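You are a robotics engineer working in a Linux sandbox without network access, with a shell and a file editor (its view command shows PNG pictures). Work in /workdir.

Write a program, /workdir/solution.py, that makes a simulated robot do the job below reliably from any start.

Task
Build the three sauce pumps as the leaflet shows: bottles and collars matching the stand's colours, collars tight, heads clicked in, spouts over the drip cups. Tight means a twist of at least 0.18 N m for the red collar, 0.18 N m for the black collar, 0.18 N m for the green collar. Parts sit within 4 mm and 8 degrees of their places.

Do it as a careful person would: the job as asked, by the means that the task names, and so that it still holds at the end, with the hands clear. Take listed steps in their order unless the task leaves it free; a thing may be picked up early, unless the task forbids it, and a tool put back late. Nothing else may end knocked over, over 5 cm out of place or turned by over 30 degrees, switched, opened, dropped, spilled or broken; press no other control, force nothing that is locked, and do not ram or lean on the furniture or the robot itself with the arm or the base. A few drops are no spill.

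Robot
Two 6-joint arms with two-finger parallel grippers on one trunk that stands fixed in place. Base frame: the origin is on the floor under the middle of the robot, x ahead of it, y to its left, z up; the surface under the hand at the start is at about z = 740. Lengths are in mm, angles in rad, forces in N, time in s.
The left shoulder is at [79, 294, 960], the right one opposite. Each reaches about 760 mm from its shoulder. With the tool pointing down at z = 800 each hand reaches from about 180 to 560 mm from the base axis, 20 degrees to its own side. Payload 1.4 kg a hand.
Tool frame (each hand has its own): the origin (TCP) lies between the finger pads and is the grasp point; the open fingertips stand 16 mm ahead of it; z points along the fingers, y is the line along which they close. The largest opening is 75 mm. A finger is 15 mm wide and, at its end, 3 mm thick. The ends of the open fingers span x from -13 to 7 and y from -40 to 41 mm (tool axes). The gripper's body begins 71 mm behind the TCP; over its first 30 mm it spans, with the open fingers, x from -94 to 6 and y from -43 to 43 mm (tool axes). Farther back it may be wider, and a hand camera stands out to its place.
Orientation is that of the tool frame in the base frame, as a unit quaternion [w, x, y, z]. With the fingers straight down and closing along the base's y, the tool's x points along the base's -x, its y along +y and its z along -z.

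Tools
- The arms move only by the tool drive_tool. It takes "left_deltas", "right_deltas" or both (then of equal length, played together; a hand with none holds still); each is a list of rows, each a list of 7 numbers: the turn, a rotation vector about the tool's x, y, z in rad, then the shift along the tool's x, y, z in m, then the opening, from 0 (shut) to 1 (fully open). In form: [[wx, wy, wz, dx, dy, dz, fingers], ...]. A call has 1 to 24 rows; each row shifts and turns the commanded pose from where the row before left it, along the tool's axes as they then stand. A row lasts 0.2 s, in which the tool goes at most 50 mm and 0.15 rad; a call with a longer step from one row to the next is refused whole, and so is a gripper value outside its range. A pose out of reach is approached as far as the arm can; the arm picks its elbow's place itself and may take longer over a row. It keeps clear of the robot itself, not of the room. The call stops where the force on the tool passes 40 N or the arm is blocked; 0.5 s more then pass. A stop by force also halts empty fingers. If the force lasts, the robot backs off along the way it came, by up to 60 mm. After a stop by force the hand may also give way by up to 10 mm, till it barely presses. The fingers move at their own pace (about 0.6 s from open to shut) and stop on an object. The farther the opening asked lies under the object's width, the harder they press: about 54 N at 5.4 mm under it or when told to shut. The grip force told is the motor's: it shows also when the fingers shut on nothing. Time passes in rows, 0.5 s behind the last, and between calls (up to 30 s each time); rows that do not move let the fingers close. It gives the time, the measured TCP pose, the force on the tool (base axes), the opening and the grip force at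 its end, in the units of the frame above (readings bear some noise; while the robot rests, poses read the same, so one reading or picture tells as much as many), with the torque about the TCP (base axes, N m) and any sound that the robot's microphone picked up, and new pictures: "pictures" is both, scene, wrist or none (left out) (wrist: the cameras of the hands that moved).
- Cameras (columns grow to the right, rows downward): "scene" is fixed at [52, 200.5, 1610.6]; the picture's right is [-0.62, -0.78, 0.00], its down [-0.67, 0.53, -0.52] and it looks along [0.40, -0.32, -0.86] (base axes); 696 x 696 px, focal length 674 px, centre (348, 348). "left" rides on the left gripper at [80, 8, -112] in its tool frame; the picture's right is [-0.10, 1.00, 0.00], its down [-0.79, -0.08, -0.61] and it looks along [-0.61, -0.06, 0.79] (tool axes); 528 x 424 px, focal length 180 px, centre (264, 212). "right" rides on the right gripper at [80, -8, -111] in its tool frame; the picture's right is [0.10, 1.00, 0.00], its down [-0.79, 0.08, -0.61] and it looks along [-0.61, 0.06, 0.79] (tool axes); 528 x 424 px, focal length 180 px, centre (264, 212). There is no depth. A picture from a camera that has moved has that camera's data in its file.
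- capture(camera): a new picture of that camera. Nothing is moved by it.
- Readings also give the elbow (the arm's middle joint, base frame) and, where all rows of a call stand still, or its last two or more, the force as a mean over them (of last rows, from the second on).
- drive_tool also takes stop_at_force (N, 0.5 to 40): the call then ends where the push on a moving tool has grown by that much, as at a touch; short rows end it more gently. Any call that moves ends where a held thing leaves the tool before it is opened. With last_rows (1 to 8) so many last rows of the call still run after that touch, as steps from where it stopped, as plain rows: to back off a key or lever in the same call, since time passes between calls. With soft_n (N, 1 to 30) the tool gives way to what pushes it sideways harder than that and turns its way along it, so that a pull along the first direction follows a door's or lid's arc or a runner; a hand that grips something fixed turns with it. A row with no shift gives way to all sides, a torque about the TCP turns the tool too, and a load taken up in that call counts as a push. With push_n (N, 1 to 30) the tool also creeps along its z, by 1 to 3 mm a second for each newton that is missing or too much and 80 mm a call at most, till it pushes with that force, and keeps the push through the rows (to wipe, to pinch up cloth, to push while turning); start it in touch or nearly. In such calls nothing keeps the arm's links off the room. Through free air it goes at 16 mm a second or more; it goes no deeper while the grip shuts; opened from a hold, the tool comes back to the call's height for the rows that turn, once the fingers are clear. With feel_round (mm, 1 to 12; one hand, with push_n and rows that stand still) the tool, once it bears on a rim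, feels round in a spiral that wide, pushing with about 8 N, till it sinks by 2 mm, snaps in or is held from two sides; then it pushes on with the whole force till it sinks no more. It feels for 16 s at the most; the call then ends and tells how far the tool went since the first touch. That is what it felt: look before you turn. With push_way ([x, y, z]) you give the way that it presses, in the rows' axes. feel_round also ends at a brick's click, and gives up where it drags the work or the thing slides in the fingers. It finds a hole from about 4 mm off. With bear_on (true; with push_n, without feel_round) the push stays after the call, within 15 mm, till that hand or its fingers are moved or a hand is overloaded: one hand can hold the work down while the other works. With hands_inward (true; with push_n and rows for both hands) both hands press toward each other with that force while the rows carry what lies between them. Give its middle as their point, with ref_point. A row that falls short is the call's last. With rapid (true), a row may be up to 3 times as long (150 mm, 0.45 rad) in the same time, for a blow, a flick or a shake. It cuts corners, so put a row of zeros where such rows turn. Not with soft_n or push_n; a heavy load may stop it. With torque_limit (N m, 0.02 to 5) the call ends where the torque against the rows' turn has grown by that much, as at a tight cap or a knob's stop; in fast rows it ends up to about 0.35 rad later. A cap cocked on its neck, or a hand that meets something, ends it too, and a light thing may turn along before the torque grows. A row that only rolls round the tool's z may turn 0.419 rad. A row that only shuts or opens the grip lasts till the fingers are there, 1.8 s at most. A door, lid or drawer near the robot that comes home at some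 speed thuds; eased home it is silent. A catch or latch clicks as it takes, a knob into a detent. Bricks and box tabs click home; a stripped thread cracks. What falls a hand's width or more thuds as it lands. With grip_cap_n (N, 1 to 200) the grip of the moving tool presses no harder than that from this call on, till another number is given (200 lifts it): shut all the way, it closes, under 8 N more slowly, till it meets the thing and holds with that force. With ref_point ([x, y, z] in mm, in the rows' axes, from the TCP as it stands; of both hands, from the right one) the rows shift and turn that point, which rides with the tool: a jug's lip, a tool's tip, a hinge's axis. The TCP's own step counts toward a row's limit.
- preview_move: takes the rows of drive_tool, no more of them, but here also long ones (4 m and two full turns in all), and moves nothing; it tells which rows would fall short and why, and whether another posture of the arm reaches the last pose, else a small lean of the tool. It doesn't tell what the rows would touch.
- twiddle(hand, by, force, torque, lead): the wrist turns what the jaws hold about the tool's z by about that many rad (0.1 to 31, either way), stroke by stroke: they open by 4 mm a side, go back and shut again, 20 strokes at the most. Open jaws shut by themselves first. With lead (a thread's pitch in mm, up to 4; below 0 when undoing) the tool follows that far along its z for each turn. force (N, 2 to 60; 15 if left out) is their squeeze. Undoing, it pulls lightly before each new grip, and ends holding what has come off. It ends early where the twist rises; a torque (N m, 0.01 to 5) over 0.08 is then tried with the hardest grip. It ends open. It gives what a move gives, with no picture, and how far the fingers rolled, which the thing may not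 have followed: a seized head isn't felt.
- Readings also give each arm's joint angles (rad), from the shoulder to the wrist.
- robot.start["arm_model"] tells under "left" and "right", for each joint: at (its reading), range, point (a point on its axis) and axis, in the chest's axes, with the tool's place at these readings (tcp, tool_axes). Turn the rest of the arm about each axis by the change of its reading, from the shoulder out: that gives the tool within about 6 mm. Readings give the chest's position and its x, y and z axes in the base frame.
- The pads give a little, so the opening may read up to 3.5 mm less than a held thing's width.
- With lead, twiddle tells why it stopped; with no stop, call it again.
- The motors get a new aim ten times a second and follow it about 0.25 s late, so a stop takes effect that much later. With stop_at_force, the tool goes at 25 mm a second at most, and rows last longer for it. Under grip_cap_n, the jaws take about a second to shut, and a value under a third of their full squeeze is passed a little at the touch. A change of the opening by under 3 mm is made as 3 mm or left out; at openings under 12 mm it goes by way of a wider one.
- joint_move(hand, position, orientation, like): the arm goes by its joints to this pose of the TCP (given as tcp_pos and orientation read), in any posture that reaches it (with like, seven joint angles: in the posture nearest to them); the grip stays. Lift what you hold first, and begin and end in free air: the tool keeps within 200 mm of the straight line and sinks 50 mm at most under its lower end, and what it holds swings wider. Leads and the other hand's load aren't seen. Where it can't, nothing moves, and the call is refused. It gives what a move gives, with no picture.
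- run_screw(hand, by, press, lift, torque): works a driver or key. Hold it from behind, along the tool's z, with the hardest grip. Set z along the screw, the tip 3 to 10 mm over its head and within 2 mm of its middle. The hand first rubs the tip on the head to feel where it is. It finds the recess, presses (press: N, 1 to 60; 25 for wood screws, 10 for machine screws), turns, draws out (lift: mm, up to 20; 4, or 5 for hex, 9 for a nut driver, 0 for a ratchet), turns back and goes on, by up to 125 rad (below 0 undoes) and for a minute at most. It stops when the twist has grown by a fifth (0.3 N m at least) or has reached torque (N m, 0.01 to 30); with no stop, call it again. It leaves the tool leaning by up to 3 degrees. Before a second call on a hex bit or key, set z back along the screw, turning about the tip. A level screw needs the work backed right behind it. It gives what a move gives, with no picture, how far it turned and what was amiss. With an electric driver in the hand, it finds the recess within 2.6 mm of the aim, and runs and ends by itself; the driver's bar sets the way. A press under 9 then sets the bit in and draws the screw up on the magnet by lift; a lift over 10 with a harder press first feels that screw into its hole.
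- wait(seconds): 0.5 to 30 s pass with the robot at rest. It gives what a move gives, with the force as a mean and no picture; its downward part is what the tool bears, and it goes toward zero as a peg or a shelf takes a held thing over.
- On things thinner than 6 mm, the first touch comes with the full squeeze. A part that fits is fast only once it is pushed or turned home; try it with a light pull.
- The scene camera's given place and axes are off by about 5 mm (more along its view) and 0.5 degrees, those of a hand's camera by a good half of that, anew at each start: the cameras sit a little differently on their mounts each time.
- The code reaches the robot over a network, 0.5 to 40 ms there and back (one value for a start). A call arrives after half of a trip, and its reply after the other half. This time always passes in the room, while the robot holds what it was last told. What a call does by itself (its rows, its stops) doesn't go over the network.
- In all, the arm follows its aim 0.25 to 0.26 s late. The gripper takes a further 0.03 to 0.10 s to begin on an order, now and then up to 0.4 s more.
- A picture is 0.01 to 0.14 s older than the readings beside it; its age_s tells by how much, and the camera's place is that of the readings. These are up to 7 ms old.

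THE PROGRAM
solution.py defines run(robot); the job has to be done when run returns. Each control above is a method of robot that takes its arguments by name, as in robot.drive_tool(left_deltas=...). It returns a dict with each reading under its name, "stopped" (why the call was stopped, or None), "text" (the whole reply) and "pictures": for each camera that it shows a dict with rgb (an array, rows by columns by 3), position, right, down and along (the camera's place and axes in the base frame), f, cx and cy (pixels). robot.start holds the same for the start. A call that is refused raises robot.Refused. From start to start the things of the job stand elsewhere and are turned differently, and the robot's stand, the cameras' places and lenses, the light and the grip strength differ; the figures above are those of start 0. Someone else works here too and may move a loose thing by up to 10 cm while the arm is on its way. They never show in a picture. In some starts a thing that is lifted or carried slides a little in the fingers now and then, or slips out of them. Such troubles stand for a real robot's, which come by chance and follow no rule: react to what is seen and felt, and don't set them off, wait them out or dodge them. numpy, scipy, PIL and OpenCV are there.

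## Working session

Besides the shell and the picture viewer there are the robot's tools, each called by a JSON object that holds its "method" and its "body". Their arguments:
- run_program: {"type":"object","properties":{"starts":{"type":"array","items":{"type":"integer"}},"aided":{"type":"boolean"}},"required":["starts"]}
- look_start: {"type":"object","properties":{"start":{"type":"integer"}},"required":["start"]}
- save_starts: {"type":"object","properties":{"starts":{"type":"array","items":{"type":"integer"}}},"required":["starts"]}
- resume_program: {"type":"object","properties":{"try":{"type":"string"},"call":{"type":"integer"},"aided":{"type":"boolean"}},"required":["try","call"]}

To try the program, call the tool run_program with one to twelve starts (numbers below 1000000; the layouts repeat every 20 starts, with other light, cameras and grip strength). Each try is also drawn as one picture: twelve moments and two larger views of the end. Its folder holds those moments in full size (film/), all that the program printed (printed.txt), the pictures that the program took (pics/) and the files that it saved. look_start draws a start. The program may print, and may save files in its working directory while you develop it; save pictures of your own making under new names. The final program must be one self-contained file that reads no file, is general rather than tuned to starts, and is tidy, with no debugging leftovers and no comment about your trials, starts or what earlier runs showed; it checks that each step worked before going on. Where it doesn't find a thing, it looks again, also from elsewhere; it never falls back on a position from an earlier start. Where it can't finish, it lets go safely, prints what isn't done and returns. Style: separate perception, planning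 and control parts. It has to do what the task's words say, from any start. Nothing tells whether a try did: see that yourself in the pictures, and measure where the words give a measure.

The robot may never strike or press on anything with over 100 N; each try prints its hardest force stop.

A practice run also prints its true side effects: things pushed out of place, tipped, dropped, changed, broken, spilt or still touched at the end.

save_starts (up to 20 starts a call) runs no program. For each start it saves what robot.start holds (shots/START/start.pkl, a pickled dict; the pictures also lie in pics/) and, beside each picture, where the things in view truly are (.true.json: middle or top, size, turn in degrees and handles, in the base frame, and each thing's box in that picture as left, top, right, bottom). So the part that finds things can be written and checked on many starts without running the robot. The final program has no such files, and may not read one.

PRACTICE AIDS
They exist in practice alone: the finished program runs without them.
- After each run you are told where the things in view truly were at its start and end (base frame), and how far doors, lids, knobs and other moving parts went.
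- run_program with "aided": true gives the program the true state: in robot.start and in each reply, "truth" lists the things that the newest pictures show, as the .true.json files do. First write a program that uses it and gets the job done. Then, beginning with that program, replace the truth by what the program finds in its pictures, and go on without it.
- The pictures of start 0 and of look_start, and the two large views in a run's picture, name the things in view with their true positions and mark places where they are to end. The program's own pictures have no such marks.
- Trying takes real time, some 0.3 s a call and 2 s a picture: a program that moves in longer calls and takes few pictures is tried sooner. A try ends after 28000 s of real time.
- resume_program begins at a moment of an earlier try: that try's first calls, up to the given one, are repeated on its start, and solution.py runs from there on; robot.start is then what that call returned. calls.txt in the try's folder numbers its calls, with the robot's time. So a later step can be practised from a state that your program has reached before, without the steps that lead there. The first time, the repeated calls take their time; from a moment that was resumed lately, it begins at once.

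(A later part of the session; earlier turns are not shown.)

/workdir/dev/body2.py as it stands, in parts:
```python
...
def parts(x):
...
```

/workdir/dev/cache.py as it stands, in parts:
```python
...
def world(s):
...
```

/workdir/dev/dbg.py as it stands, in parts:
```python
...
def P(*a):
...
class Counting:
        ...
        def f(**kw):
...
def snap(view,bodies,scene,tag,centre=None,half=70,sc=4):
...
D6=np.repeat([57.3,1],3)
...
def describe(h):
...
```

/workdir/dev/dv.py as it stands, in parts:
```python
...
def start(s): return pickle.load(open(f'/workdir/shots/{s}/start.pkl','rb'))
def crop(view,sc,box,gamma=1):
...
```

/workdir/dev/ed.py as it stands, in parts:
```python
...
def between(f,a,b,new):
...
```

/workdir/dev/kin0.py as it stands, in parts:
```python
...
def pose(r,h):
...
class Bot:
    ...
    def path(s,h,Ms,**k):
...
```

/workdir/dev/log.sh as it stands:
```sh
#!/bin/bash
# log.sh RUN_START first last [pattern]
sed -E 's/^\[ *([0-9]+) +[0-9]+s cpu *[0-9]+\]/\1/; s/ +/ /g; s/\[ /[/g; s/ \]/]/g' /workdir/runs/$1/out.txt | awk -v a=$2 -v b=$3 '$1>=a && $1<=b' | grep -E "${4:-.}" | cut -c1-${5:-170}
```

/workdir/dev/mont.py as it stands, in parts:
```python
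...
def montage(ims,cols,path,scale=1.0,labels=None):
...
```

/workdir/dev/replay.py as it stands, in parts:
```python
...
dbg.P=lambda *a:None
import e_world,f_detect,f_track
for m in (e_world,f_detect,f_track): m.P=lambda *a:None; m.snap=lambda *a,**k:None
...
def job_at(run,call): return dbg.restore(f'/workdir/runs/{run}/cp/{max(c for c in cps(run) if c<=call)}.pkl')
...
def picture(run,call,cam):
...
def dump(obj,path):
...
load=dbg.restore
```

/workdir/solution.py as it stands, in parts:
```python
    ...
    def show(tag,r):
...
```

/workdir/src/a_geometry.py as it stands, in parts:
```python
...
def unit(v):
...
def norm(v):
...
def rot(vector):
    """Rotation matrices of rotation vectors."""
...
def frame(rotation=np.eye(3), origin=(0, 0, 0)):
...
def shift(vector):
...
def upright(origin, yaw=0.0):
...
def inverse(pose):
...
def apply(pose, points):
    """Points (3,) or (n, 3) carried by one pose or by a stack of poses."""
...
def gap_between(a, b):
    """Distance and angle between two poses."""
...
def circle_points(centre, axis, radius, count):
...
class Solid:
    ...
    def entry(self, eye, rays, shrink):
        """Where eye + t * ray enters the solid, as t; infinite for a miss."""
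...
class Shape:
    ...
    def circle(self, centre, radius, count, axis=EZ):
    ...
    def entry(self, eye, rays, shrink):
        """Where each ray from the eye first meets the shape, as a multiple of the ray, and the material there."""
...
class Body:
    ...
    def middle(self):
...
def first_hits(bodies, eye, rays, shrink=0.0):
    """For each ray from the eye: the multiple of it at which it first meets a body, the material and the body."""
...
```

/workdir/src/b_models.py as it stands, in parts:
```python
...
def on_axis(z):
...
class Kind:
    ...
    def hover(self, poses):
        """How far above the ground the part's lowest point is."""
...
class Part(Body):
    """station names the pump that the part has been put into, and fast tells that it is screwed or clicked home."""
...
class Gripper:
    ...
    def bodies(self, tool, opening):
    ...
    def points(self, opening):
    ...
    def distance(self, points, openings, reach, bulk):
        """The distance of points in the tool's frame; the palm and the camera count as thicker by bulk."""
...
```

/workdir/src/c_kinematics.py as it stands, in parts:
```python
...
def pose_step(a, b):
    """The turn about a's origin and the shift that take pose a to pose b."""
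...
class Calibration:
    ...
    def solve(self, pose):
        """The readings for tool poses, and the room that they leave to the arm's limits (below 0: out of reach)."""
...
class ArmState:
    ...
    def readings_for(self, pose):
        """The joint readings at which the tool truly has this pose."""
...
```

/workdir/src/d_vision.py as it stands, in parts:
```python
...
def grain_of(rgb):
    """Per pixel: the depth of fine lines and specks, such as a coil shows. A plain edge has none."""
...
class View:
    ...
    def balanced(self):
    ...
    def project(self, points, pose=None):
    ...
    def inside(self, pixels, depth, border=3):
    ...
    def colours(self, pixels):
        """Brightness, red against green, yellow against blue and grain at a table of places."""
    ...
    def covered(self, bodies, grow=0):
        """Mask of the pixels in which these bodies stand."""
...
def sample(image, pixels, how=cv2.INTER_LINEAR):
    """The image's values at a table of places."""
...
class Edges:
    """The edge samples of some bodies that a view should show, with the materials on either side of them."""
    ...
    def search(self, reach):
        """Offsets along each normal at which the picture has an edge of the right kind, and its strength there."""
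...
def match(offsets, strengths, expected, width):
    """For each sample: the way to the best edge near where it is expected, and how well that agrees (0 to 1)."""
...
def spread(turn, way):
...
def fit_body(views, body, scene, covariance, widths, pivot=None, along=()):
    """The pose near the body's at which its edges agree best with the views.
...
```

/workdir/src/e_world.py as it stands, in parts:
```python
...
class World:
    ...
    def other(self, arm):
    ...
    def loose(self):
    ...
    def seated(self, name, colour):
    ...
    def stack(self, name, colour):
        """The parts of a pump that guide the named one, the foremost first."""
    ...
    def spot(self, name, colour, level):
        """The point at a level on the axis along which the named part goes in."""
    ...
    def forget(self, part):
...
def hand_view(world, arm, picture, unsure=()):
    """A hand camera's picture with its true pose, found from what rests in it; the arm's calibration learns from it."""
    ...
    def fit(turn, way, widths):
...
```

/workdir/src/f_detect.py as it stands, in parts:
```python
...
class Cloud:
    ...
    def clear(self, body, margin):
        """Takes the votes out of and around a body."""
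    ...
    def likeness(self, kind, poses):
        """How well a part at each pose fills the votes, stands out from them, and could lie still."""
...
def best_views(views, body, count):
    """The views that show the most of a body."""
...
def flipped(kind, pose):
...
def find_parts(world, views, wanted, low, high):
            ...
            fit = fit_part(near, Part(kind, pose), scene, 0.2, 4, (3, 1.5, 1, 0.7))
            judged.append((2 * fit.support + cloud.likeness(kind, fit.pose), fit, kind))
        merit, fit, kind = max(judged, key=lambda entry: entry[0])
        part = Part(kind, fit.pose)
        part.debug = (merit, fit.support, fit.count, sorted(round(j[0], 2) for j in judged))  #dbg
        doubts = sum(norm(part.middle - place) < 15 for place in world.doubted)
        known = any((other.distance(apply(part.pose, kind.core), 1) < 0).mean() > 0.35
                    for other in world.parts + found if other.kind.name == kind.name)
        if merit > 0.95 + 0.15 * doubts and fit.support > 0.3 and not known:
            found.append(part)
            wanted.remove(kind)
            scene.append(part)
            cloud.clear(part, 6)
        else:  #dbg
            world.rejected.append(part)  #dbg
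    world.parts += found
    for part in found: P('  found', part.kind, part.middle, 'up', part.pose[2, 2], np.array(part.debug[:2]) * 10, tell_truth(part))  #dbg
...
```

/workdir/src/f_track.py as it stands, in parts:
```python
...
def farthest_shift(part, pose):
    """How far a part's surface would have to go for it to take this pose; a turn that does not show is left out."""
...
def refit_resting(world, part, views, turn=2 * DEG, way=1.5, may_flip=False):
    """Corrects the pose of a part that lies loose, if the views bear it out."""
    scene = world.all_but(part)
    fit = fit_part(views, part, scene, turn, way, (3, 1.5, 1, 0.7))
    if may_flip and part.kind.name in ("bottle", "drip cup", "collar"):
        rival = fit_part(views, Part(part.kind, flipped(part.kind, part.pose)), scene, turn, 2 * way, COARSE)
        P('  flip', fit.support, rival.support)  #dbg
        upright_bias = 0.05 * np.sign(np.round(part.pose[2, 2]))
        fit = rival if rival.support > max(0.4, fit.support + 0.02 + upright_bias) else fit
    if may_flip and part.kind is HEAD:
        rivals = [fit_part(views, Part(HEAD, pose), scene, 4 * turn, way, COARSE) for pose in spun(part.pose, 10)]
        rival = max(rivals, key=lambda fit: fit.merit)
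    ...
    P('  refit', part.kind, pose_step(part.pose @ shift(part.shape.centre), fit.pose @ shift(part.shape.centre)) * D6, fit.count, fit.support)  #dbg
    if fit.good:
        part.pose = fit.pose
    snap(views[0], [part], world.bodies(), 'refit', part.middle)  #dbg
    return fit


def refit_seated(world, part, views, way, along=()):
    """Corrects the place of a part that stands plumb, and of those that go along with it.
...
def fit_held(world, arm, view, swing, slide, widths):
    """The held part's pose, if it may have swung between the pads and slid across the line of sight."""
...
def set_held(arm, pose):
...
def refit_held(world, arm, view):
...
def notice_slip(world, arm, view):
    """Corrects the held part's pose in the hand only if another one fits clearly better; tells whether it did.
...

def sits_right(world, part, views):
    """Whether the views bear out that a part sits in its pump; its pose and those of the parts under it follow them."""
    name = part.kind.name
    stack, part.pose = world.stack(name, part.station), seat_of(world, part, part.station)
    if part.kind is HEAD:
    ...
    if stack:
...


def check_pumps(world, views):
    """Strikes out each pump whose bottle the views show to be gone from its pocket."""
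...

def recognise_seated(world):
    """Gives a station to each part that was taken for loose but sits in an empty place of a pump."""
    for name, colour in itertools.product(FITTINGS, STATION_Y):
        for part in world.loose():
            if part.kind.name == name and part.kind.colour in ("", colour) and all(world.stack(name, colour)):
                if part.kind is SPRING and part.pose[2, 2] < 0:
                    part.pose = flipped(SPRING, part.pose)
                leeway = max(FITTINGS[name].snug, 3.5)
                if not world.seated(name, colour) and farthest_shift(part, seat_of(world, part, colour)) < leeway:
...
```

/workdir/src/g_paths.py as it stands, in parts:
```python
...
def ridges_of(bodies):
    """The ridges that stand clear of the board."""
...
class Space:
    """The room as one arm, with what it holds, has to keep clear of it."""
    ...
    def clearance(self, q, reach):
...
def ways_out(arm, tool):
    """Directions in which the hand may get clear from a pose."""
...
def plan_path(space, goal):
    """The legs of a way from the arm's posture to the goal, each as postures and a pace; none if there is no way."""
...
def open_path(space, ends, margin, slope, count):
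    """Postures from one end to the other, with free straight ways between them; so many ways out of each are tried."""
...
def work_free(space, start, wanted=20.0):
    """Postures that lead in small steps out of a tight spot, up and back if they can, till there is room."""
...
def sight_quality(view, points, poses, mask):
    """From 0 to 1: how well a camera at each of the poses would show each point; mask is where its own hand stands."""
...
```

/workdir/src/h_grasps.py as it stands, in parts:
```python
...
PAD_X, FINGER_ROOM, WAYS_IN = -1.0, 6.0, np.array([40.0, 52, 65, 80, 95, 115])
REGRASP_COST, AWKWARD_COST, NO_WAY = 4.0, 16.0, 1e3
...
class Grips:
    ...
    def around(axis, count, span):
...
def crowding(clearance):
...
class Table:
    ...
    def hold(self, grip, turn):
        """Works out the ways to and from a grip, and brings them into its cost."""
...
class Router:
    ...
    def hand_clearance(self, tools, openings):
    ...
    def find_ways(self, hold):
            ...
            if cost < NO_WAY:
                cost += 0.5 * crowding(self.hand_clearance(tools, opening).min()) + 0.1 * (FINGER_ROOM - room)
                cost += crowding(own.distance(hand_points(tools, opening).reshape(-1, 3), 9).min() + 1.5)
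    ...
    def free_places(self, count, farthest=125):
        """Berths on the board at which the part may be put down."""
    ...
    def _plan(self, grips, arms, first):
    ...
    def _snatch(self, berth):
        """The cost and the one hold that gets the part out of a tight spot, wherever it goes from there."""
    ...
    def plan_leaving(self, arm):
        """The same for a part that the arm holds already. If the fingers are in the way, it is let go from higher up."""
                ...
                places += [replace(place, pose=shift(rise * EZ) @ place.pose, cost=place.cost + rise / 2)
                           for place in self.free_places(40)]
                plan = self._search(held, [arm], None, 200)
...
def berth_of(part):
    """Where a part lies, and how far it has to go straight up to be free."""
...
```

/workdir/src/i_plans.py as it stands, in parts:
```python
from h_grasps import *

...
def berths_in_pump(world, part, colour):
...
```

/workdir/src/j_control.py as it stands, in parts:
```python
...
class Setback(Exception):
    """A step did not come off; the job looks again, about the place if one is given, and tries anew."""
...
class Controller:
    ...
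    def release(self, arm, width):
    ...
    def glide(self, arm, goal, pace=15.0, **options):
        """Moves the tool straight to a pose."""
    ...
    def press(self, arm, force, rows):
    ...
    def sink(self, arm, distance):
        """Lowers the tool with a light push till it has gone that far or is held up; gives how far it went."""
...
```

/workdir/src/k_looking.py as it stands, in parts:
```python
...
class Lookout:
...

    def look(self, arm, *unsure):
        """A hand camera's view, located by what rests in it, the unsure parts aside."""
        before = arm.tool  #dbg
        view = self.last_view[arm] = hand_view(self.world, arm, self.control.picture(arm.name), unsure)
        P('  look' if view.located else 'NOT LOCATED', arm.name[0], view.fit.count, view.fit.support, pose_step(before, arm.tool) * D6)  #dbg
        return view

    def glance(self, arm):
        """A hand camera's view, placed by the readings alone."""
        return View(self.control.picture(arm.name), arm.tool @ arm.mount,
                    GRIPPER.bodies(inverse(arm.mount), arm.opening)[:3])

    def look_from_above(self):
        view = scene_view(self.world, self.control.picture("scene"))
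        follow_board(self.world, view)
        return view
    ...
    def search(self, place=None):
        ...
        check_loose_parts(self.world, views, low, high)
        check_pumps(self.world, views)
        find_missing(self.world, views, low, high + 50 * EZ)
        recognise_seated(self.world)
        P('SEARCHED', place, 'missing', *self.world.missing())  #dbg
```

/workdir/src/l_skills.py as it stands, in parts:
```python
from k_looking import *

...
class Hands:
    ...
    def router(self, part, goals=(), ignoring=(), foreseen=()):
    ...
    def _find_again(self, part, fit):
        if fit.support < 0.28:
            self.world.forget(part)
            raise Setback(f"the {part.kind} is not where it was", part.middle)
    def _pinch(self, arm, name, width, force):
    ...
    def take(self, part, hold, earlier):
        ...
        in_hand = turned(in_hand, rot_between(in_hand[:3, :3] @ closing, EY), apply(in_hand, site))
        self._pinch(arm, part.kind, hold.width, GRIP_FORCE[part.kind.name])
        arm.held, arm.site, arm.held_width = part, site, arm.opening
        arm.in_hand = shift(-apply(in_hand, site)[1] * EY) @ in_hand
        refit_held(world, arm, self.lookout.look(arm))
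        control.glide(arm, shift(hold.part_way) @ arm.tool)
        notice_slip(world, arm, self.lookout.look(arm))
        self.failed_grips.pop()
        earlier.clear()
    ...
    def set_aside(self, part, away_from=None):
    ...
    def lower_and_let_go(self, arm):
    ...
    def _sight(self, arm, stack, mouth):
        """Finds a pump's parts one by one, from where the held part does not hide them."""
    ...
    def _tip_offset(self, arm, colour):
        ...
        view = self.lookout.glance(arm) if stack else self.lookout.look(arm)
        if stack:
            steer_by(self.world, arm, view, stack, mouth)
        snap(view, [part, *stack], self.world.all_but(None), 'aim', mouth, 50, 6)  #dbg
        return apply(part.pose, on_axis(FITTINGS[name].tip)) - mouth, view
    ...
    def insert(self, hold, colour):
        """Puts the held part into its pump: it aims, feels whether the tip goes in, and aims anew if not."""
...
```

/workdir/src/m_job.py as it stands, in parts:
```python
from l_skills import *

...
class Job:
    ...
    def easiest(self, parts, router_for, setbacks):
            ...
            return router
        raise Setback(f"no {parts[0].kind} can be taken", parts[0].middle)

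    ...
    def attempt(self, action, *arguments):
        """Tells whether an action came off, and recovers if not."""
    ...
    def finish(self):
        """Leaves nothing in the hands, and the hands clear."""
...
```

```bash
cd /workdir; dev/e <<'E'
sub('d_vision','''        elif abs(d[0]) > 30:''','''        elif COIL in (a, b):
            change[a, b, 0] = 0.2 * np.sign(d[0])
        elif abs(d[0]) > 30:''')
sub('d_vision',"change[a, b, 3] = 0.5 * (int(a == COIL) - int(b == COIL))","change[a, b, 3] = 0.8 * (int(a == COIL) - int(b == COIL))")
E
cat > /tmp/c.py <<'E'
import sys; sys.path.insert(0,'/workdir/dev')
from replay import *
S=load('/workdir/cache/springs0.pkl')+load('/workdir/cache/springs1.pkl')
for s in S:
    v=s['view']; v.grain=grain_of(v.rgb); v.near_hand=v.covered(v.own_hand,2)
rows=[];ims=[]
for s in S:
    if s['type']!='seat': continue
    v=s['view']; sc=FIXTURE+s['scene']; sp=Part(SPRING,s['pose']); top=apply(s['pose'],on_axis(30))
    if s['run']=='042_start18' and s['col']=='green' and s['call']>940: s['label']=False
    pts=apply(s['pose'],np.vstack([circle_points(on_axis(z),EZ,6,12)[0] for z in (25,28,31,34)]))
    px,d=v.project(pts); ok=v.inside(px,d)
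    if ok.sum()<20: continue
    ok&=first_hits(sc+v.robot,v.eye,pts-v.eye)[0]>0.99
    if ok.sum()<20: continue
    g=np.log(v.balanced().mean(-1)+12).astype(np.float32); k=cv2.getStructuringElement(cv2.MORPH_ELLIPSE,(5,5))
    r2=cv2.morphologyEx(cv2.morphologyEx(g,cv2.MORPH_CLOSE,k),cv2.MORPH_OPEN,k)-cv2.morphologyEx(cv2.morphologyEx(g,cv2.MORPH_OPEN,k),cv2.MORPH_CLOSE,k)
    f1=np.median(sample(r2,px[ok][None])); f1b=np.percentile(sample(v.grain,px[ok][None]),35)
    tube=min((b for b in sc if b.shape is TUBE.shape),key=lambda b:norm(b.middle-top))
    ft=fit_body([v],tube,[b for b in sc if b is not tube]+[sp],spread(.002,1),FINE); tb=Body(tube.shape,ft.pose)
    sc2=[b for b in sc if b is not tube]+[tb]; sp=Part(SPRING,ft.pose@inverse(tube.pose)@sp.pose)
    e0,e1=Edges(v,[tb],sc2),Edges(v,[tb],sc2+[sp]); hid=~np.isin(e0.index,e1.index)&e0.telling
    o,st=e0.search(2); ag=match(o,st,np.zeros(len(o)),.7)[1]
    f3=fit_body([v],sp,sc2,spread(.002,.5),FINE[1:])
    # mouth darkness
    bore=apply(tb.pose,np.vstack([circle_points(on_axis(TUBE_HEIGHT),EZ,r,10)[0] for r in (2,4,5.5)])); ring=apply(tb.pose,circle_points(on_axis(TUBE_HEIGHT),EZ,9,20)[0])
    gb=sample(g,v.project(bore)[0][None])[0]; gr=sample(g,v.project(ring)[0][None])[0]
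    rows.append((s['label'],norm(v.eye-top),np.degrees(np.arccos(unit(v.eye-top)[2])),f1,f1b,hid.sum(),ag[hid].mean() if hid.any() else -1,f3.support,f3.count,np.percentile(gb,85)-np.percentile(gr,70)))
    ims.append(crop(v,2.5,around(v,top,26),.8)[0][:128,:128])
R=np.array(rows); np.set_printoptions(precision=2,suppress=True,linewidth=200)
for lab in (0,1):
    r=R[R[:,0]==lab]; print(lab,len(r)); print(np.percentile(r[:,1:],[0,5,20,50,80,95,100],axis=0))
pickle.dump((R,ims),open('/tmp/seat.pkl','wb'))
E
python /tmp/c.py
```

```text
0 49
[[ 88.08  12.09   0.     0.     0.    -1.     0.     0.    -1.3 ]
 [ 98.28  19.37   0.     1.     1.8    0.16   0.03   3.2   -1.22]
 [153.41  25.47   0.01   1.78   9.     0.54   0.1    9.6   -1.01]
 [180.97  42.34   0.02   5.    12.     0.68   0.15  13.    -0.9 ]
 [208.87  61.65   0.07   7.45  15.     0.78   0.22  15.    -0.72]
 [250.19  72.56   0.2   16.07  15.6    0.88   0.32  15.    -0.23]
 [294.46  79.     0.3   32.    16.     0.92   0.43  15.     0.03]]
1 64
[[123.96   2.59   0.     2.     0.    -1.     0.     1.    -0.81]
 [147.61   3.36   0.09  13.68   0.    -1.     0.01   6.15  -0.59]
 [171.79   8.03   0.14  21.38   3.6    0.25   0.15  12.    -0.37]
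 [183.9   39.89   0.26  32.38  10.5    0.36   0.4   14.    -0.22]
 [205.63  54.23   0.45  58.07  14.     0.55   0.53  14.4   -0.08]
 [237.28  67.5    0.69  88.02  14.85   0.62   0.64  15.    -0.03]
 [305.23 115.31   0.89 106.45  15.     0.72   0.79  15.     0.19]]
```

```bash
cd /workdir; cat > /tmp/e.py <<'E'
import sys; sys.path.insert(0,'/workdir/dev')
import pickle,numpy as np
from mont import montage
R,ims=pickle.load(open('/tmp/seat.pkl','rb'))
sc=np.log(R[:,4]+3)+2*R[:,9]
e=[k for k in np.argsort(-sc) if not R[k,0]][:10]; p=[k for k in np.argsort(sc) if R[k,0]][:20]
montage([ims[k] for k in e+p],10,'/workdir/pics/m.png',1.2,[f'{R[k,4]:.0f} {R[k,9]:.1f} {R[k,7]:.1f}' for k in e+p])
E
python /tmp/e.py
```

```text
(no output)
```

View /workdir/pics/m.png

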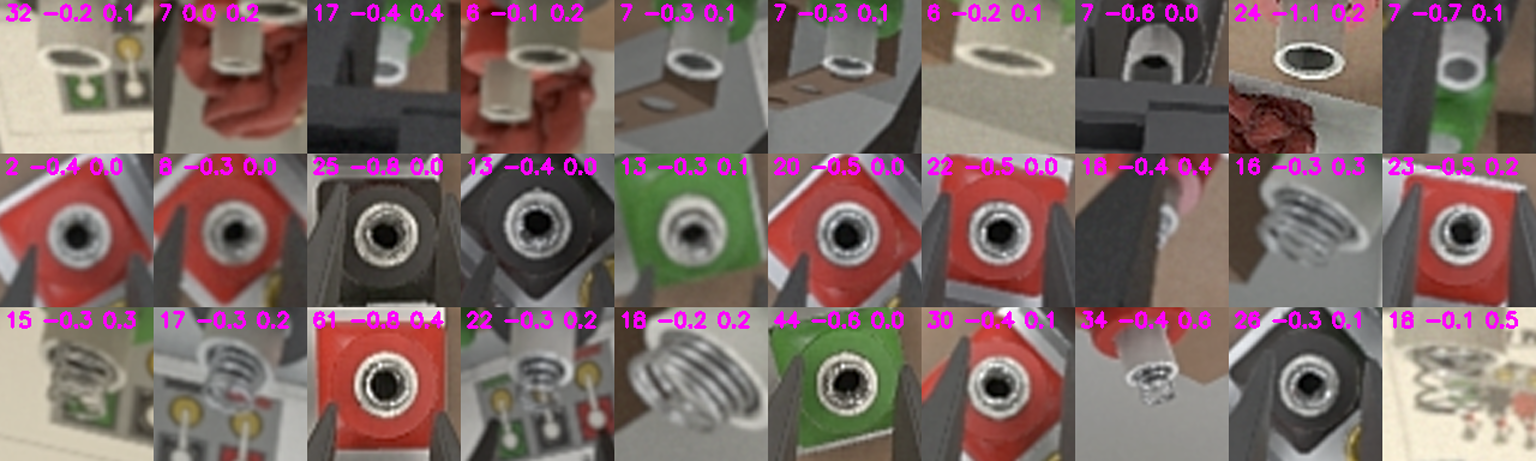

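```bash
cd /workdir; cat > /tmp/c.py <<'E'
import sys; sys.path.insert(0,'/workdir/dev')
from replay import *
S=load('/workdir/cache/springs0.pkl')+load('/workdir/cache/springs1.pkl')
rows=[]
for s in S:
    if s['type']!='seat': continue
    v=s['view']; v.grain=grain_of(v.rgb); v.near_hand=v.covered(v.own_hand,2)
    sc=FIXTURE+s['scene']; top=apply(s['pose'],on_axis(24))
    if s['run']=='042_start18' and s['col']=='green' and s['call']>940: s['label']=False
    tube=min((b for b in sc if b.shape is TUBE.shape),key=lambda b:norm(b.middle-top))
    rest=[b for b in sc if b is not tube]
    ft=fit_body([v],tube,rest,spread(.002,1),FINE); tb=Body(tube.shape,ft.pose)
    c=lambda r,n=20:apply(tb.pose,circle_points(on_axis(TUBE_HEIGHT),EZ,r,n)[0])
    px,d=v.project(c(9))
    if not (v.inside(px,d)&(first_hits(rest+v.robot,v.eye,c(9)-v.eye)[0]>1)).all(): continue
    size=2*BORE_RADIUS*v.focal/d.mean()*unit(v.eye-top)[2]
    col=lambda r:v.colours(v.project(c(r))[0][None])[0]
    ring=np.percentile(col(9)[:,0],70)
    rows.append((s['label'],size,*[np.percentile(col(r)[:,0],80)/ring for r in (4,5,5.7)],*[np.percentile(col(r)[:,3],50)/ring for r in (4,5,5.7)]))
R=np.array(rows); np.set_printoptions(precision=2,suppress=True,linewidth=200)
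for m in (7,9):
  for lab in (0,1):
    r=R[(R[:,0]==lab)&(R[:,1]>m)]; print(m,lab,len(r)); print(np.percentile(r[:,1:],[0,5,50,95,100],axis=0))
E
python /tmp/c.py
```

```text
7 0 40
[[ 7.62  0.23  0.26  0.27  0.    0.    0.  ]
 [ 8.16  0.23  0.29  0.33  0.    0.    0.01]
 [13.31  0.35  0.36  0.39  0.01  0.02  0.02]
 [24.35  0.43  0.44  0.46  0.04  0.05  0.08]
 [25.72  0.48  0.6   0.72  0.06  0.08  0.09]]
7 1 52
[[ 7.28  0.14  0.53  0.56  0.03  0.03  0.04]
 [ 9.31  0.22  0.56  0.64  0.04  0.08  0.1 ]
 [13.7   0.73  0.77  0.79  0.26  0.26  0.26]
 [16.25  0.96  0.96  0.96  0.63  0.63  0.64]
 [21.23  1.    1.06  1.02  0.77  0.74  0.71]]
9 0 32
[[ 9.11  0.23  0.26  0.27  0.    0.    0.  ]
 [ 9.87  0.28  0.3   0.33  0.    0.    0.01]
 [14.39  0.36  0.37  0.38  0.01  0.02  0.02]
 [24.38  0.42  0.43  0.45  0.03  0.04  0.05]
 [25.72  0.43  0.44  0.46  0.05  0.06  0.09]]
9 1 49
[[ 9.69  0.14  0.53  0.6   0.03  0.03  0.04]
 [10.4   0.21  0.56  0.65  0.04  0.08  0.1 ]
 [13.89  0.73  0.77  0.79  0.26  0.22  0.25]
 [16.29  0.97  0.97  0.97  0.63  0.65  0.64]
 [21.23  1.    1.06  1.02  0.77  0.74  0.71]]
```

```bash
cd /workdir; dev/e <<'E'
sub('f_track','''def sits_right(world, part, views):
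    """Whether the views bear out that a part sits in its pump; its pose and those of the parts under it follow them."""
    name = part.kind.name
''','''def holds_spring(world, tube, views):
    """Whether a coil shows in a tube's mouth, which is dark and smooth when empty; None if no view shows the mouth."""
    scene, fillings = [body for body in world.all_but(tube) if body.shape is not SPRING.shape], []
    for view in best_views(views, tube, 5):
        pose = fit_body([view], tube, scene, spread(0.002, 1), FINE).pose
        rim, coil = (apply(pose, circle_points(on_axis(TUBE_HEIGHT), EZ, radius, 20)[0]) for radius in (9, 5.6))
        pixels, depth = view.project(np.array([rim, coil]))
        shown = view.inside(pixels, depth).all() and (first_hits(scene + view.robot, view.eye, rim - view.eye)[0] > 1).all()
        if shown and 2 * BORE_RADIUS * view.focal / depth.mean() * unit(view.eye - rim[0])[2] > 9:
            rim, coil = view.colours(pixels)
            fillings.append((np.percentile(coil[:, 0], 80) + np.median(coil[:, 3])) / np.percentile(rim[:, 0], 70))
    P('  mouth', tube.station, np.array(fillings) * 100)  #dbg
    return np.median(fillings) > 0.6 if fillings else None


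def sits_right(world, part, views):
    """Whether the views bear out that a part sits in its pump; its pose and those of the parts under it follow them."""
    name = part.kind.name
''')
sub('f_track','''    if stack:
        refit_seated(world, part, views, 1.5, stack)
''','''    if part.kind is SPRING:
        refit_seated(world, stack[0], views, 1.5, [*stack[1:], part])
        snap(views[0], [part], world.bodies(), 'sits', part.middle)  #dbg
        return bool(holds_spring(world, stack[0], views))
    if stack:
        refit_seated(world, part, views, 1.5, stack)
''')
sub('f_track','''def recognise_seated(world):''','''def check_springs(world, views):
    """Brings the record in line with what the mouths of the open pumps show."""
    for colour in STATION_Y:
        if all(world.stack("spring", colour)) and not world.seated("head", colour):
            seat = Part(SPRING, upright(world.spot("spring", colour, FITTINGS["spring"].seat)))
            filled, seat.station = holds_spring(world, world.seated("tube", colour), views), colour
            if filled is not None:
                world.parts = [part for part in world.parts if part.kind is not SPRING or norm(part.middle - seat.middle) > 9]
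                world.parts += [seat] if filled else []


def recognise_seated(world):''')
sub('f_track','''                if part.kind is SPRING and part.pose[2, 2] < 0:
                    part.pose = flipped(SPRING, part.pose)
                leeway''','''                leeway''')
sub('f_track','''    for name, colour in itertools.product(FITTINGS, STATION_Y):
        for part in world.loose():
            if part.kind.name == name and''','''    for name, colour in itertools.product(FITTINGS, STATION_Y):
        for part in world.loose():
            if part.kind.name == name != "spring" and''')
sub('f_track','''    if fit.good:
        set_held(arm, fit.pose)
''','''    if fit.good:
        set_held(arm, fit.pose)
    return fit
''')
sub('k_looking','''        check_pumps(self.world, views)
''','''        check_pumps(self.world, views)
        check_springs(self.world, views)
''')
between('k_looking','    def look(self, arm, *unsure):','    def glance(','''    def look(self, arm, *unsure):
        """A hand camera's view, located by what rests in it, the unsure parts aside.

        If it is far from what the readings say, the arm may not be at rest yet, or the board have been pushed.
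        """
        for last_try in (False, True):
            expected = arm.tool
            view = self.last_view[arm] = hand_view(self.world, arm, self.control.picture(arm.name), unsure)
            P('  look' if view.located else 'NOT LOCATED', arm.name[0], view.fit.count, view.fit.support, pose_step(expected, arm.tool) * D6)  #dbg
            if last_try or view.located and gap_between(expected, arm.tool)[0] < 5.5:
                return view
            self.control.rest(arm, 3)
            self.look_from_above()

''')
sub('f_detect','''        if merit > 0.95 + 0.15 * doubts and fit.support > 0.3 and not known:''','''        afloat = kind.hover(part.pose) > 30 and min(body.distance(apply(part.pose, kind.skin), 9).min() for body in scene) > 6
        plain = kind is SPRING and cloud.likeness(kind, part.pose) < 0.3
        if merit > 0.95 + 0.15 * doubts and fit.support > 0.3 and not (known or afloat or plain):''')
sub('l_skills','''        if fit.support < 0.28:
            self.world''','''        if fit.count > 10 and fit.support < 0.28:
            self.world''')
sub('l_skills','''        refit_held(world, arm, self.lookout.look(arm))
        control.glide(arm, shift(hold.part_way) @ arm.tool)
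        notice_slip(world, arm, self.lookout.look(arm))
''','''        seen = refit_held(world, arm, self.lookout.look(arm)).good
        control.glide(arm, shift(hold.part_way) @ arm.tool)
        view = self.lookout.look(arm)
        if not notice_slip(world, arm, view) and not seen:
            refit_held(world, arm, view)
''')
sub('l_skills','''        self._pinch(arm, part.kind, hold.width, GRIP_FORCE[part.kind.name])
        arm.held''','''        try:
            self._pinch(arm, part.kind, hold.width, GRIP_FORCE[part.kind.name])
        except Setback:
            world.forget(part)
            raise
        arm.held''')
sub('m_job','''        raise Setback(f"no {parts[0].kind} can be taken", parts[0].middle)''','''        if setbacks % 2:
            self.world.forget(parts[0])
        raise Setback(f"no {parts[0].kind} can be taken", parts[0].middle)''')
sub('h_grasps',"cost += 0.5 * crowding(self.hand_clearance(tools, opening).min()) + 0.1 * (FINGER_ROOM - room)","cost += crowding(self.hand_clearance(tools, opening).min() + 0.5) + 0.1 * (FINGER_ROOM - room)")
sub('h_grasps',"for place in self.free_places(40)]","for place in self.free_places(40, 20 if self.goals[0].open else 125)]")
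E
grep -n "scene_pose is None" src/*.py
cat > /tmp/c.py <<'E'
import sys; sys.path.insert(0,'/workdir/dev')
from replay import *
S=load('/workdir/cache/springs0.pkl')+load('/workdir/cache/springs1.pkl')
class W:
    def __init__(s,sc): s.sc=sc
    def all_but(s,p): return s.sc
class A: pass
rows=[]; rng=np.random.default_rng(0)
for s in S:
    v=s['view']; v.grain=grain_of(v.rgb); v.near_hand=v.covered(v.own_hand,2)
    if s['type']!='held': continue
    res=[]
    for d in (0,5):
        a=A(); a.tool=s['tool']; a.held=Part(SPRING,shift(d*EZ)@s['pose']); a.site=on_axis(28 if s['pose'][2,2]>0 else 8); a.in_hand=inverse(a.tool)@a.held.pose
        w=W(FIXTURE+s['scene']); f=fit_held(w,a,v,.3*DEG,.4,FINE[1:]); slid=notice_slip(w,a,v)
        res+=[f.count,f.support,slid,farthest_shift(Part(SPRING,s['pose']),a.held.pose)]
    rows.append(res)
    if res[2]: print(s['run'],s['call'],np.array(res,float))
R=np.array(rows,float); print(np.percentile(R,[0,5,20,50,80,100],axis=0)); print(R[:,2].mean(),R[:,6].mean())
E
python /tmp/c.py; dev/log.sh 042_start11 300 345 'TASK|PLAN|SETB' 200 | head
```

```text
src/e_world.py:101:    view = View(picture, world.base_pose @ picture_pose(picture) if world.scene_pose is None else world.scene_pose)
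042_start16 755 [22.    0.29  1.    4.2  17.    0.5   0.    5.  ]
042_start16 761 [20.    0.47  1.    3.99 17.    0.72  0.    5.  ]
[[ 3.    0.1   0.    0.    3.    0.05  0.    5.  ]
 [ 5.    0.28  0.    0.    4.    0.09  0.    5.  ]
 [ 6.    0.39  0.    0.    6.    0.24  0.    5.  ]
 [ 9.    0.54  0.    0.    8.    0.42  0.    5.  ]
 [18.    0.7   0.    0.   15.    0.63  0.    5.  ]
 [22.    0.92  1.    4.2  20.    0.84  1.   12.11]]
0.01652892561983471 0.008264462809917356
304 PLAN leave tube [-104.78 140.01 53.96] 1.19 l(51,4,133 w20 tilt51)
321 TASK tube green place
321 PLAN take tube [158.14 -311.43 6.42] 14.14 r(206,-329,17 w21 tilt44)
335 PLAN leave tube [156.69 -310.51 47.48] 6.3 r(-114,238,30 w20 tilt40) r(-116,242,24 w21 tilt25) r(56,-87,134 w21 tilt60)
335 SETBACK no free way None
337 TASK tube green place
337 PLAN leave tube [160.35 -279.27 65.79] 6.35 r(-90,232,31 w20 tilt38) l(-89,235,25 w21 tilt23) l(52,-76,132 w21 tilt60)
337 SETBACK no free way None
338 TASK tube green place
338 PLAN leave tube [162.19 -274.36 63.04] 0.76 r(-60,296,31 w20 tilt38)
```

```bash
cd /workdir; dev/e <<'E'
sub('b_models',"return shape.circle(on_axis(0.4), SPRING_RADIUS, 12).circle(on_axis(SPRING_HEIGHT - 0.4), SPRING_RADIUS, 12).finish()","return shape.circle(on_axis(0.4), SPRING_RADIUS, 24).circle(on_axis(SPRING_HEIGHT - 0.4), SPRING_RADIUS, 24).finish()")
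sub('f_track','''    fit = fit_held(world, arm, view, 0.7 * DEG, 1.2, FINE)
    if fit.good:
        set_held(arm, fit.pose)
    return fit
''','''    """Corrects the held part's pose in the hand a little; tells whether the view showed it."""
    fit = fit_held(world, arm, view, 0.7 * DEG, 1.2, FINE)
    shown = fit.support > 0.25 and fit.count > 6
    if shown:
        set_held(arm, fit.pose)
    return shown
''')
sub('l_skills',"self.lookout.look(arm)).good","self.lookout.look(arm))")
E
sed -i 's/^R=np.array(rows,float).*/R=np.array(rows,float); print(np.percentile(R,[0,5,20,50,80,100],axis=0)); print(R[:,2].mean(),R[:,6].mean())/' /tmp/c.py; python /tmp/c.py
cat > /tmp/d.py <<'E'
import sys; sys.path.insert(0,'/workdir/dev')
from replay import *
job=job_at('042_start11',321); w=job.world
for p in w.loose(): print(p.kind,p.middle,p.pose[:3,2]*100)
print(w.obstacles[0].pose[:3,3], [a.root for a in w.arms])
E
python /tmp/d.py; python dev/show.py 042_start11 321 338 4
```

```text
042_start16 755 [24.    0.27  1.    4.31 22.    0.53  0.    5.  ]
042_start16 757 [25.    0.49  1.    4.5  23.    0.6   0.    5.  ]
042_start16 761 [26.    0.43  1.    4.14 22.    0.65  0.    5.  ]
[[ 3.    0.15  0.    0.    3.    0.03  0.    0.78]
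 [ 9.    0.32  0.    0.    9.    0.14  0.    1.58]
 [10.    0.44  0.    0.   10.    0.25  0.    5.  ]
 [13.    0.58  0.    0.   13.    0.4   0.    5.  ]
 [23.    0.7   0.    0.   19.    0.59  0.    5.  ]
 [28.    0.94  1.    4.5  27.    0.83  1.    5.  ]]
0.024793388429752067 0.15702479338842976
red collar [  4.19 240.75   8.57] [  0.22  -0.13 100.  ]
black collar [146.96  52.02   8.15] [  0.15   0.06 100.  ]
green collar [120.92 289.56   8.49] [  0.13   0.01 100.  ]
head [-124.52 -251.45    9.47] [-15.77  98.75  -0.11]
head [-147.6   -58.03    8.23] [40.07 91.6  -2.05]
tube [ 158.14 -311.43    6.42] [ 97.73 -21.19   0.31]
head [ -47.77 -411.4    -0.43] [-98.78 -15.55  -0.14]
spring [  28.64 -244.97   18.22] [   0.07   -0.02 -100.  ]
spring [-117.47 -349.63   18.03] [  -0.07    0.05 -100.  ]
spring [151.23 -93.13  17.98] [   0.12    0.09 -100.  ]
[193.38  -0.19  -9.26] [array([-388.02,  391.79,  208.21]), array([-375.14, -208.96,  206.74])]
4
```

View /workdir/pics/m.png

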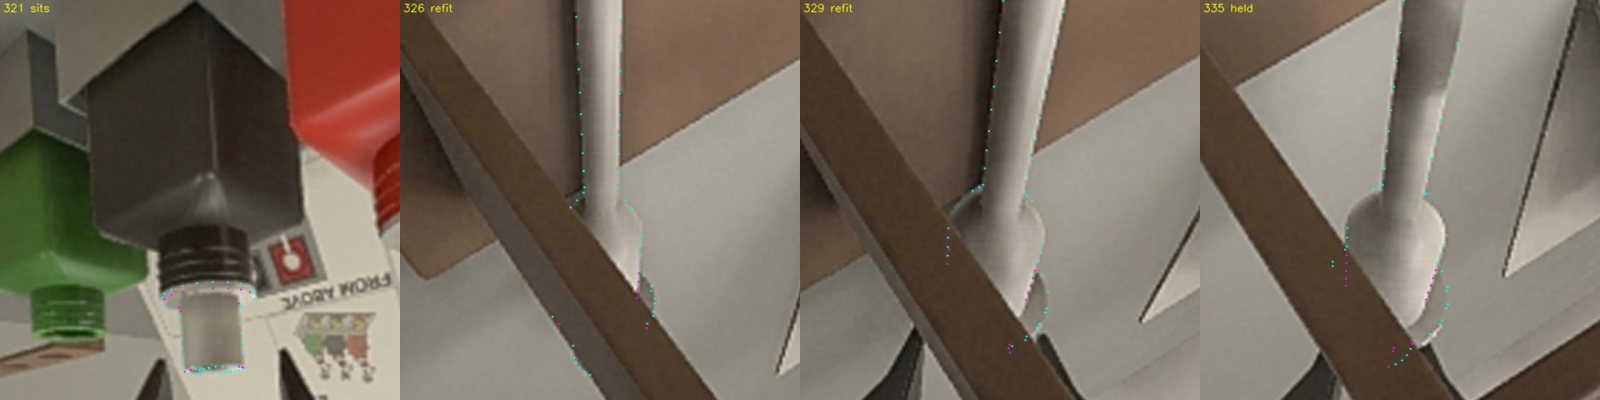

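```bash
cd /workdir; grep -n "Space(" src/*.py; dev/e <<'E'
between('g_paths','class Space:','    def clearance(self, q, reach)','''class Space:
    """The room as one arm, with what it holds, has to keep clear of it: things, and further bodies to be shunned."""

    def __init__(self, arm, things, shunned=()):
        self.arm, self.bodies, self.ridges = arm, [*things, *shunned], ridges_of(things)
        self.points = GRIPPER.points(arm.opening)
        if arm.held:
            self.points = np.vstack([self.points, apply(arm.in_hand, arm.held.skin)])

    @classmethod
    def of(cls, world, arm):
        return cls(arm, world.bodies(), world.unseen + world.other(arm).bodies())

''')
for f in ('g_paths','i_plans'): sub(f,'Space(world, arm)','Space.of(world, arm)',0)
for f in ('j_control','l_skills'): sub(f,'Space(self.world, arm)','Space.of(self.world, arm)',0)
between('g_paths','def work_free(','def sight_quality(','''def work_free(space, start, wanted=20.0):
    """Postures that lead in small steps out of a tight spot, up and back if they can, till there is room."""
    arm, random, origin = space.arm, np.random.default_rng(0), space.arm.model.tool(start)
    ways, least_reach = ways_out(arm, origin), min(arm.model.solve(origin)[1], 0.03) - 0.005
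    plain_steps = np.vstack([np.c_[0 * ways, 7 * ways], *(sign * 3.5 * DEG * np.eye(3, 6) for sign in (1, -1))])
    lever = np.repeat([110, 1], 3)

    def cell(tool):
        return tuple(np.round(pose_step(origin, tool) * lever / (9, 9, 9, 6, 6, 6)))

    clearest = (space.clearance(start[None], wanted)[0], [start])
    frontier, visited = [(0.0, 0, 0.0, clearest[0], origin, origin, [start])], set()
    for count in range(500):
        while frontier and cell(frontier[0][5]) in visited:
            heapq.heappop(frontier)
        if not frontier:
            break
        _, _, toll, room, before, tool, path = heapq.heappop(frontier)
        if room >= wanted:
            return path
        visited.add(cell(tool))
        clearest = max(clearest, (room, path), key=lambda entry: entry[0] + 0.01 * len(entry[1]))
        steps = np.c_[random.normal(0, 1.6 * DEG, (20, 3)), 6 * unit(random.normal(size=(20, 3)))]
        steps = np.vstack([steps, plain_steps, pose_step(before, tool)])
        tools = frame(rot(steps[:, :3]) @ tool[:3, :3], tool[:3, 3] + steps[:, 3:])
        q, reach = arm.model.solve(tools)
        rooms = np.where(reach > least_reach, space.clearance(q, wanted), -np.inf)
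        tolls = toll + 0.6 + 0.4 * np.maximum(7 - rooms, 0) ** 2 + 0.04 * norm((steps - steps[-1]) * lever)
        gone = pose_step(origin, tools) * lever
        ranks = 0.3 * tolls - rooms - 0.06 * norm(gone) - 0.04 * gone[:, 3:] @ ways[2]
        for k in np.argsort(ranks)[:8]:
            if rooms[k] > min(room - 0.4, 0.5):
                heapq.heappush(frontier, (ranks[k], count * len(steps) + k, tolls[k], rooms[k], tool, tools[k], path + [q[k]]))
    return clearest[1]


''')
sub('a_geometry','import itertools\n','import heapq\nimport itertools\n')
between('h_grasps','    def plan_taking(self):','    def plan_leaving(','''    def _leads_out(self, hold):
        """Whether the hand, once it has lifted the part, can get it out into the open."""
        arm = copy.copy(hold.arm)
        arm.held, arm.in_hand, arm.opening = self.part, inverse(hold.tool) @ hold.part_pose, hold.width
        space = Space(arm, self.bodies)
        path = work_free(space, arm.readings_for(shift(hold.part_way) @ hold.tool))
        return space.clearance(path[-1][None], 20)[0] > 15

    def plan_taking(self):
        """The cost and the holds, taking and leaving by turns, from where the part lies."""
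        berth = berth_of(self.part)
        for _ in range(4):
            cost, holds = self._plan(self.grips, self.world.arms, berth)
            if cost >= AWKWARD_COST:
                cost, holds = min((cost, holds), self._snatch(berth), key=lambda plan: plan[0])
            if not holds or self._leads_out(holds[0]):
                return cost, holds
            P('  dead end', describe(holds[0]))  #dbg
            self.dead_ends.append(holds[0].tool)
            self.tables.clear()
        return NO_WAY, []

''')
sub('h_grasps','''        """What it costs that these tool poses are like ones that have failed."""
        return sum(2.5 * np.exp(-norm(pose_step(failed, tools) / np.repeat([0.35, 15], 3)) ** 2) for failed in self.failed)''','''        """What it costs that these tool poses are like ones that have failed, or that lead nowhere."""
        def likeness(others, turn, way):
            return sum(np.exp(-norm(pose_step(other, tools) / np.repeat([turn, way], 3)) ** 2) for other in others)

        return 2.5 * likeness(self.failed, 0.35, 15) + 30 * likeness(self.dead_ends, 0.5, 40)''')
sub('h_grasps',"        self.failed = failed\n","        self.failed, self.dead_ends = failed, []\n")
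sub('m_job','''        for arm in self.world.arms:
            if arm.held:
                self.hands.set_aside(arm.held)

''','''        """Sets aside what the hands hold. What cannot be carried anywhere is put down where it is."""
        for arm in self.world.arms:
            for _ in range(3):
                if arm.held:
                    self.attempt(self.hands.set_aside, arm.held)
            if arm.held:
                self.hands.lower_and_let_go(arm)

''')
between('m_job','        if not any(self.attempt(self.empty_hands) for _ in range(3)):','        for arm in self.world.arms:\n            any(','''        any(self.attempt(self.empty_hands) for _ in range(3))
''')
between('l_skills','    def lower_and_let_go(self, arm):','    def _sight(','''    def lower_and_let_go(self, arm):
        part = arm.held
        self.control.sink(arm, arm.tool[2, 3] - TABLE_Z)
        self.control.press(arm, 1, 2)
        self.control.release(arm, arm.opening + 2 * FINGER_ROOM)
        raise Setback(f"the {part.kind} was put down short of its place", part.middle)

''')
E
cat > /tmp/d.py <<'E'
import sys,time; sys.path.insert(0,'/workdir/dev')
from replay import *
import h_grasps; h_grasps.P=print
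run,call,name,col=sys.argv[1],int(sys.argv[2]),sys.argv[3],sys.argv[4]
job=job_at(run,call); w=job.world
for p in [p for p in w.loose() if p.kind.name==name and p.middle[0]>60 and p.middle[1]<-150]:
    t=time.time(); r=job.hands.router(p,berths_in_pump(w,p,col)); c,h=r.plan_taking(); print(run,p.middle,c,*map(dbg.describe,h),h and h[0].part_way,time.time()-t)
    if h:
        hold=h[0]; arm=copy.copy(hold.arm); arm.held, arm.in_hand, arm.opening = p, inverse(hold.tool) @ hold.part_pose, hold.width
        sp=Space(arm,r.bodies); t=time.time(); path=work_free(sp,arm.readings_for(shift(hold.part_way)@hold.tool)); print(len(path),sp.clearance(np.array(path),20),pose_step(*arm.model.tool(np.array(path)[[0,-1]]))*dbg.D6,time.time()-t)
E
python /tmp/d.py 042_start11 321 tube green; for s in 10 3 17; do dev/log.sh 042_start$s 0 600 'TASK tube|PLAN.* tube|SETB' 170 | tail -7; done
```

```text
src/g_paths.py:182:    count, space = 1500, Space(world, arm)
src/i_plans.py:48:    free = (room > 0.02) & (Space(world, arm).clearance(q, 8) > 5)
src/j_control.py:135:        legs = plan_path(Space(self.world, arm), posture)
src/l_skills.py:344:            path = work_free(Space(self.world, arm), arm.q, 25)
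042_start11 [ 158.14 -311.43    6.42] 14.140055585787215 r(207,-330,17 w21 tilt46) [ 0.  0. 45.] 5.4371302127838135
11 [10.04 16.13 18.4  18.71 18.54 18.71 19.19 19.47 18.95 18.55 20.  ] [ -0.15  -4.89 -21.42  -1.29 -17.46  24.73] 0.17738795280456543
305 PLAN leave tube [-74.88 215.83 54.36] 0.28 r(54,-5,134 w21 tilt40)
324 TASK tube green place
346 PLAN take tube [158.02 -340.53 11.82] 11.16 r(157,-387,12 w8 tilt58) r(-33,198,18 w8 tilt3) r(-102,270,24 w21 tilt23) r(51,-84,134 w21 tilt60)
350 PLAN take tube [154.76 -341.61 11.67] 10.82 r(151,-370,17 w8 tilt34) r(-124,231,20 w8 tilt3) r(-112,150,24 w21 tilt23) r(51,-84,134 w21 tilt60)
363 PLAN leave tube [82. -397.26 40.55] 5.5 r(-124,231,20 w8 tilt4) r(-112,150,24 w21 tilt23) r(51,-84,134 w21 tilt60)
376 PLAN take tube [-106.54 204.34 12.68] 1.15 r(-94,152,21 w21 tilt32) r(53,-81,132 w21 tilt50)
389 PLAN leave tube [-108.62 205.23 57.2] 0.44 r(53,-81,133 w20 tilt51)
417 TASK tube black place
417 PLAN take tube [-0.55 -263.36 11.54] 1.66 r(3,-316,25 w21 tilt25) r(50,-6,132 w21 tilt60)
430 PLAN leave tube [-0.49 -264.29 53.8] 1.3 r(48,-0,132 w21 tilt60)
445 TASK tube green place
445 PLAN take tube [158.71 -310.11 11.96] 3.78 r(123,-259,24 w21 tilt59) r(57,-88,141 w21 tilt50)
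449 PLAN take tube [160.24 -307.92 9.28] 3.15 r(123,-258,27 w21 tilt59) r(51,-77,142 w21 tilt40)
462 PLAN leave tube [140.88 -300.99 46.58] 0.48 r(51,-77,142 w21 tilt40)
299 TASK tube green place
299 PLAN take tube [167.15 -32.93 5.11] 11.69 r(163,-45,17 w8 tilt11) r(-134,149,22 w8 tilt17) r(-133,80,24 w21 tilt23) r(54,-85,134 w21 tilt60)
312 PLAN leave tube [165.78 -30.85 46.09] 5.28 r(-134,150,22 w8 tilt17) r(-133,80,24 w21 tilt23) r(54,-85,134 w21 tilt60)
324 PLAN take tube [-141.16 124.51 11.64] 1.19 r(-149,72,20 w21 tilt33) r(56,-81,132 w21 tilt50)
328 PLAN take tube [-140.16 124.13 18.27] 1.65 r(-150,69,19 w21 tilt35) r(54,-85,134 w21 tilt60)
340 PLAN leave tube [-139.98 125.08 62.07] 0.6 r(54,-86,134 w21 tilt60)
574 SETBACK the red collar is not where it was [-59.89 179.87 8.03]
```

```bash
cd /workdir; grep -n "def step_pose" -A4 src/a_geometry.py; dev/e <<'E'
sub('g_paths','''FULL_PACE, CREEP_PACE = 40.0, 9.0
''','''FULL_PACE, CREEP_PACE = 40.0, 9.0
HOME = np.array([-0.75, -0.1, 1.75, 1.2, 1.57, -0.4])
LEVER = np.repeat([110, 1], 3)
''')
sub('j_control','HOME = np.array([-0.75, -0.1, 1.75, 1.2, 1.57, -0.4])\n','')
sub('g_paths','''    lever = np.repeat([110, 1], 3)
''','')
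sub('g_paths','* lever','* LEVER',0)
between('g_paths','    out, back = (work_free(space, end) for end in ends)','def open_path(','''    out, back = [ends[0]], [ends[1]]
    for get_clear in (work_free, wander_out):
        out, back = (lead[:-1] + get_clear(space, lead[-1]) for lead in (out, back))
        for margin, slope, pace in ((14, 0.06, FULL_PACE), (7, 0.02, 18)):
            path = open_path(space, np.array([out[-1], back[-1]]), margin, slope, 7)
            if path:
                return [leg for leg in ((out, CREEP_PACE), (path, pace), (back[::-1], CREEP_PACE)) if len(leg[0]) > 1]
    return []


''')
sub('g_paths','def sight_quality(','''def wander_out(space, start, wanted=42.0):
    """Postures that lead out from under or behind something: a tree of small steps grows till one is in the open."""
    arm, random, origin = space.arm, np.random.default_rng(0), space.arm.model.tool(start)
    least_reach = min(arm.model.solve(origin)[1], 0.03) - 0.005
    spots, rooms, paths = np.zeros((1, 6)), space.clearance(start[None], wanted), [[start]]
    for least_room in np.repeat((11, 7, 4), 70):
        if rooms.max() >= wanted:
            return paths[rooms.argmax()]
        aims = random.normal((0, 0, 0, 0, 0, 40), 90, (40, 6))
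        parents = (norm(spots - aims[:, None]) - np.outer(np.linspace(0, 4, len(aims)), rooms)).argmin(1)
        grown = spots[parents] + 9 * unit(aims - spots[parents])
        q, reach = arm.model.solve(frame(rot(grown[:, :3] / LEVER[:3]) @ origin[:3, :3], origin[:3, 3] + grown[:, 3:]))
        room = space.clearance(q, wanted)
        kept = np.flatnonzero((reach > least_reach) & (room > np.minimum(least_room, rooms[parents])))
        spots, rooms = np.vstack([spots, grown[kept]]), np.r_[rooms, room[kept]]
        paths += [paths[parents[k]] + [q[k]] for k in kept]
    return [start]


def sight_quality(''')
between('h_grasps','        space = Space(arm, self.bodies)','    def plan_taking(','''        arm.q = arm.readings_for(shift(hold.part_way) @ hold.tool)
        return bool(plan_path(Space(arm, self.bodies), HOME))

''')
E
sed -i 's/^        sp=Space(arm,r.bodies).*/        arm.q=arm.readings_for(shift(hold.part_way)@hold.tool); sp=Space(arm,r.bodies); t=time.time(); legs=plan_path(sp,HOME); print(time.time()-t)\n        for path,pace in legs: print(pace,sp.clearance(np.array(path),40).round(),pose_step(*arm.model.tool(np.array(path)[[0,-1]]))*dbg.D6)/' /tmp/d.py;  python /tmp/d.py 042_start11 321 tube green; python /tmp/d.py 042_start10 324 tube green;  python /tmp/d.py 042_start3 445 tube green
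```

```text
042_start11 [ 158.14 -311.43    6.42] 14.140055585787215 r(207,-330,17 w21 tilt46) [ 0.  0. 45.] 6.553503751754761
1.126542329788208
9.0 [10. 13. 14. 16. 18. 19. 18. 19. 18. 17. 18. 19. 18. 16. 14. 14. 12. 12. 14. 20. 22. 28. 30. 32. 35. 40. 40.] [ -4.71   3.42 -45.97  45.63 -21.73  85.11]
40.0 [40. 40.] [ -19.23   35.97   40.02 -445.13  -53.2   121.23]
042_start10 [ 158.02 -340.53   11.82] 14.30980085868106 r(158,-389,14 w8 tilt50) [36.41 26.45 30.  ] 12.837538480758667
0.04283332824707031
40.0 [ 4. 30. 40.] [ -45.24   37.43   48.53 -385.5   106.51  228.06]
042_start3 [ 158.71 -310.11   11.96] 3.794911461080821 r(123,-259,24 w21 tilt59) r(50,-77,141 w21 tilt50) [-21.49   5.2   39.19] 3.2130939960479736
1.5649373531341553
9.0 [ 4.  6.  8. 10. 13. 17. 20.] [ -5.28  -2.18  15.78 -17.64  16.75 -19.57]
18 [20. 40. 40.] [ -43.05   47.04   37.88 -260.02 -251.73  229.77]
```

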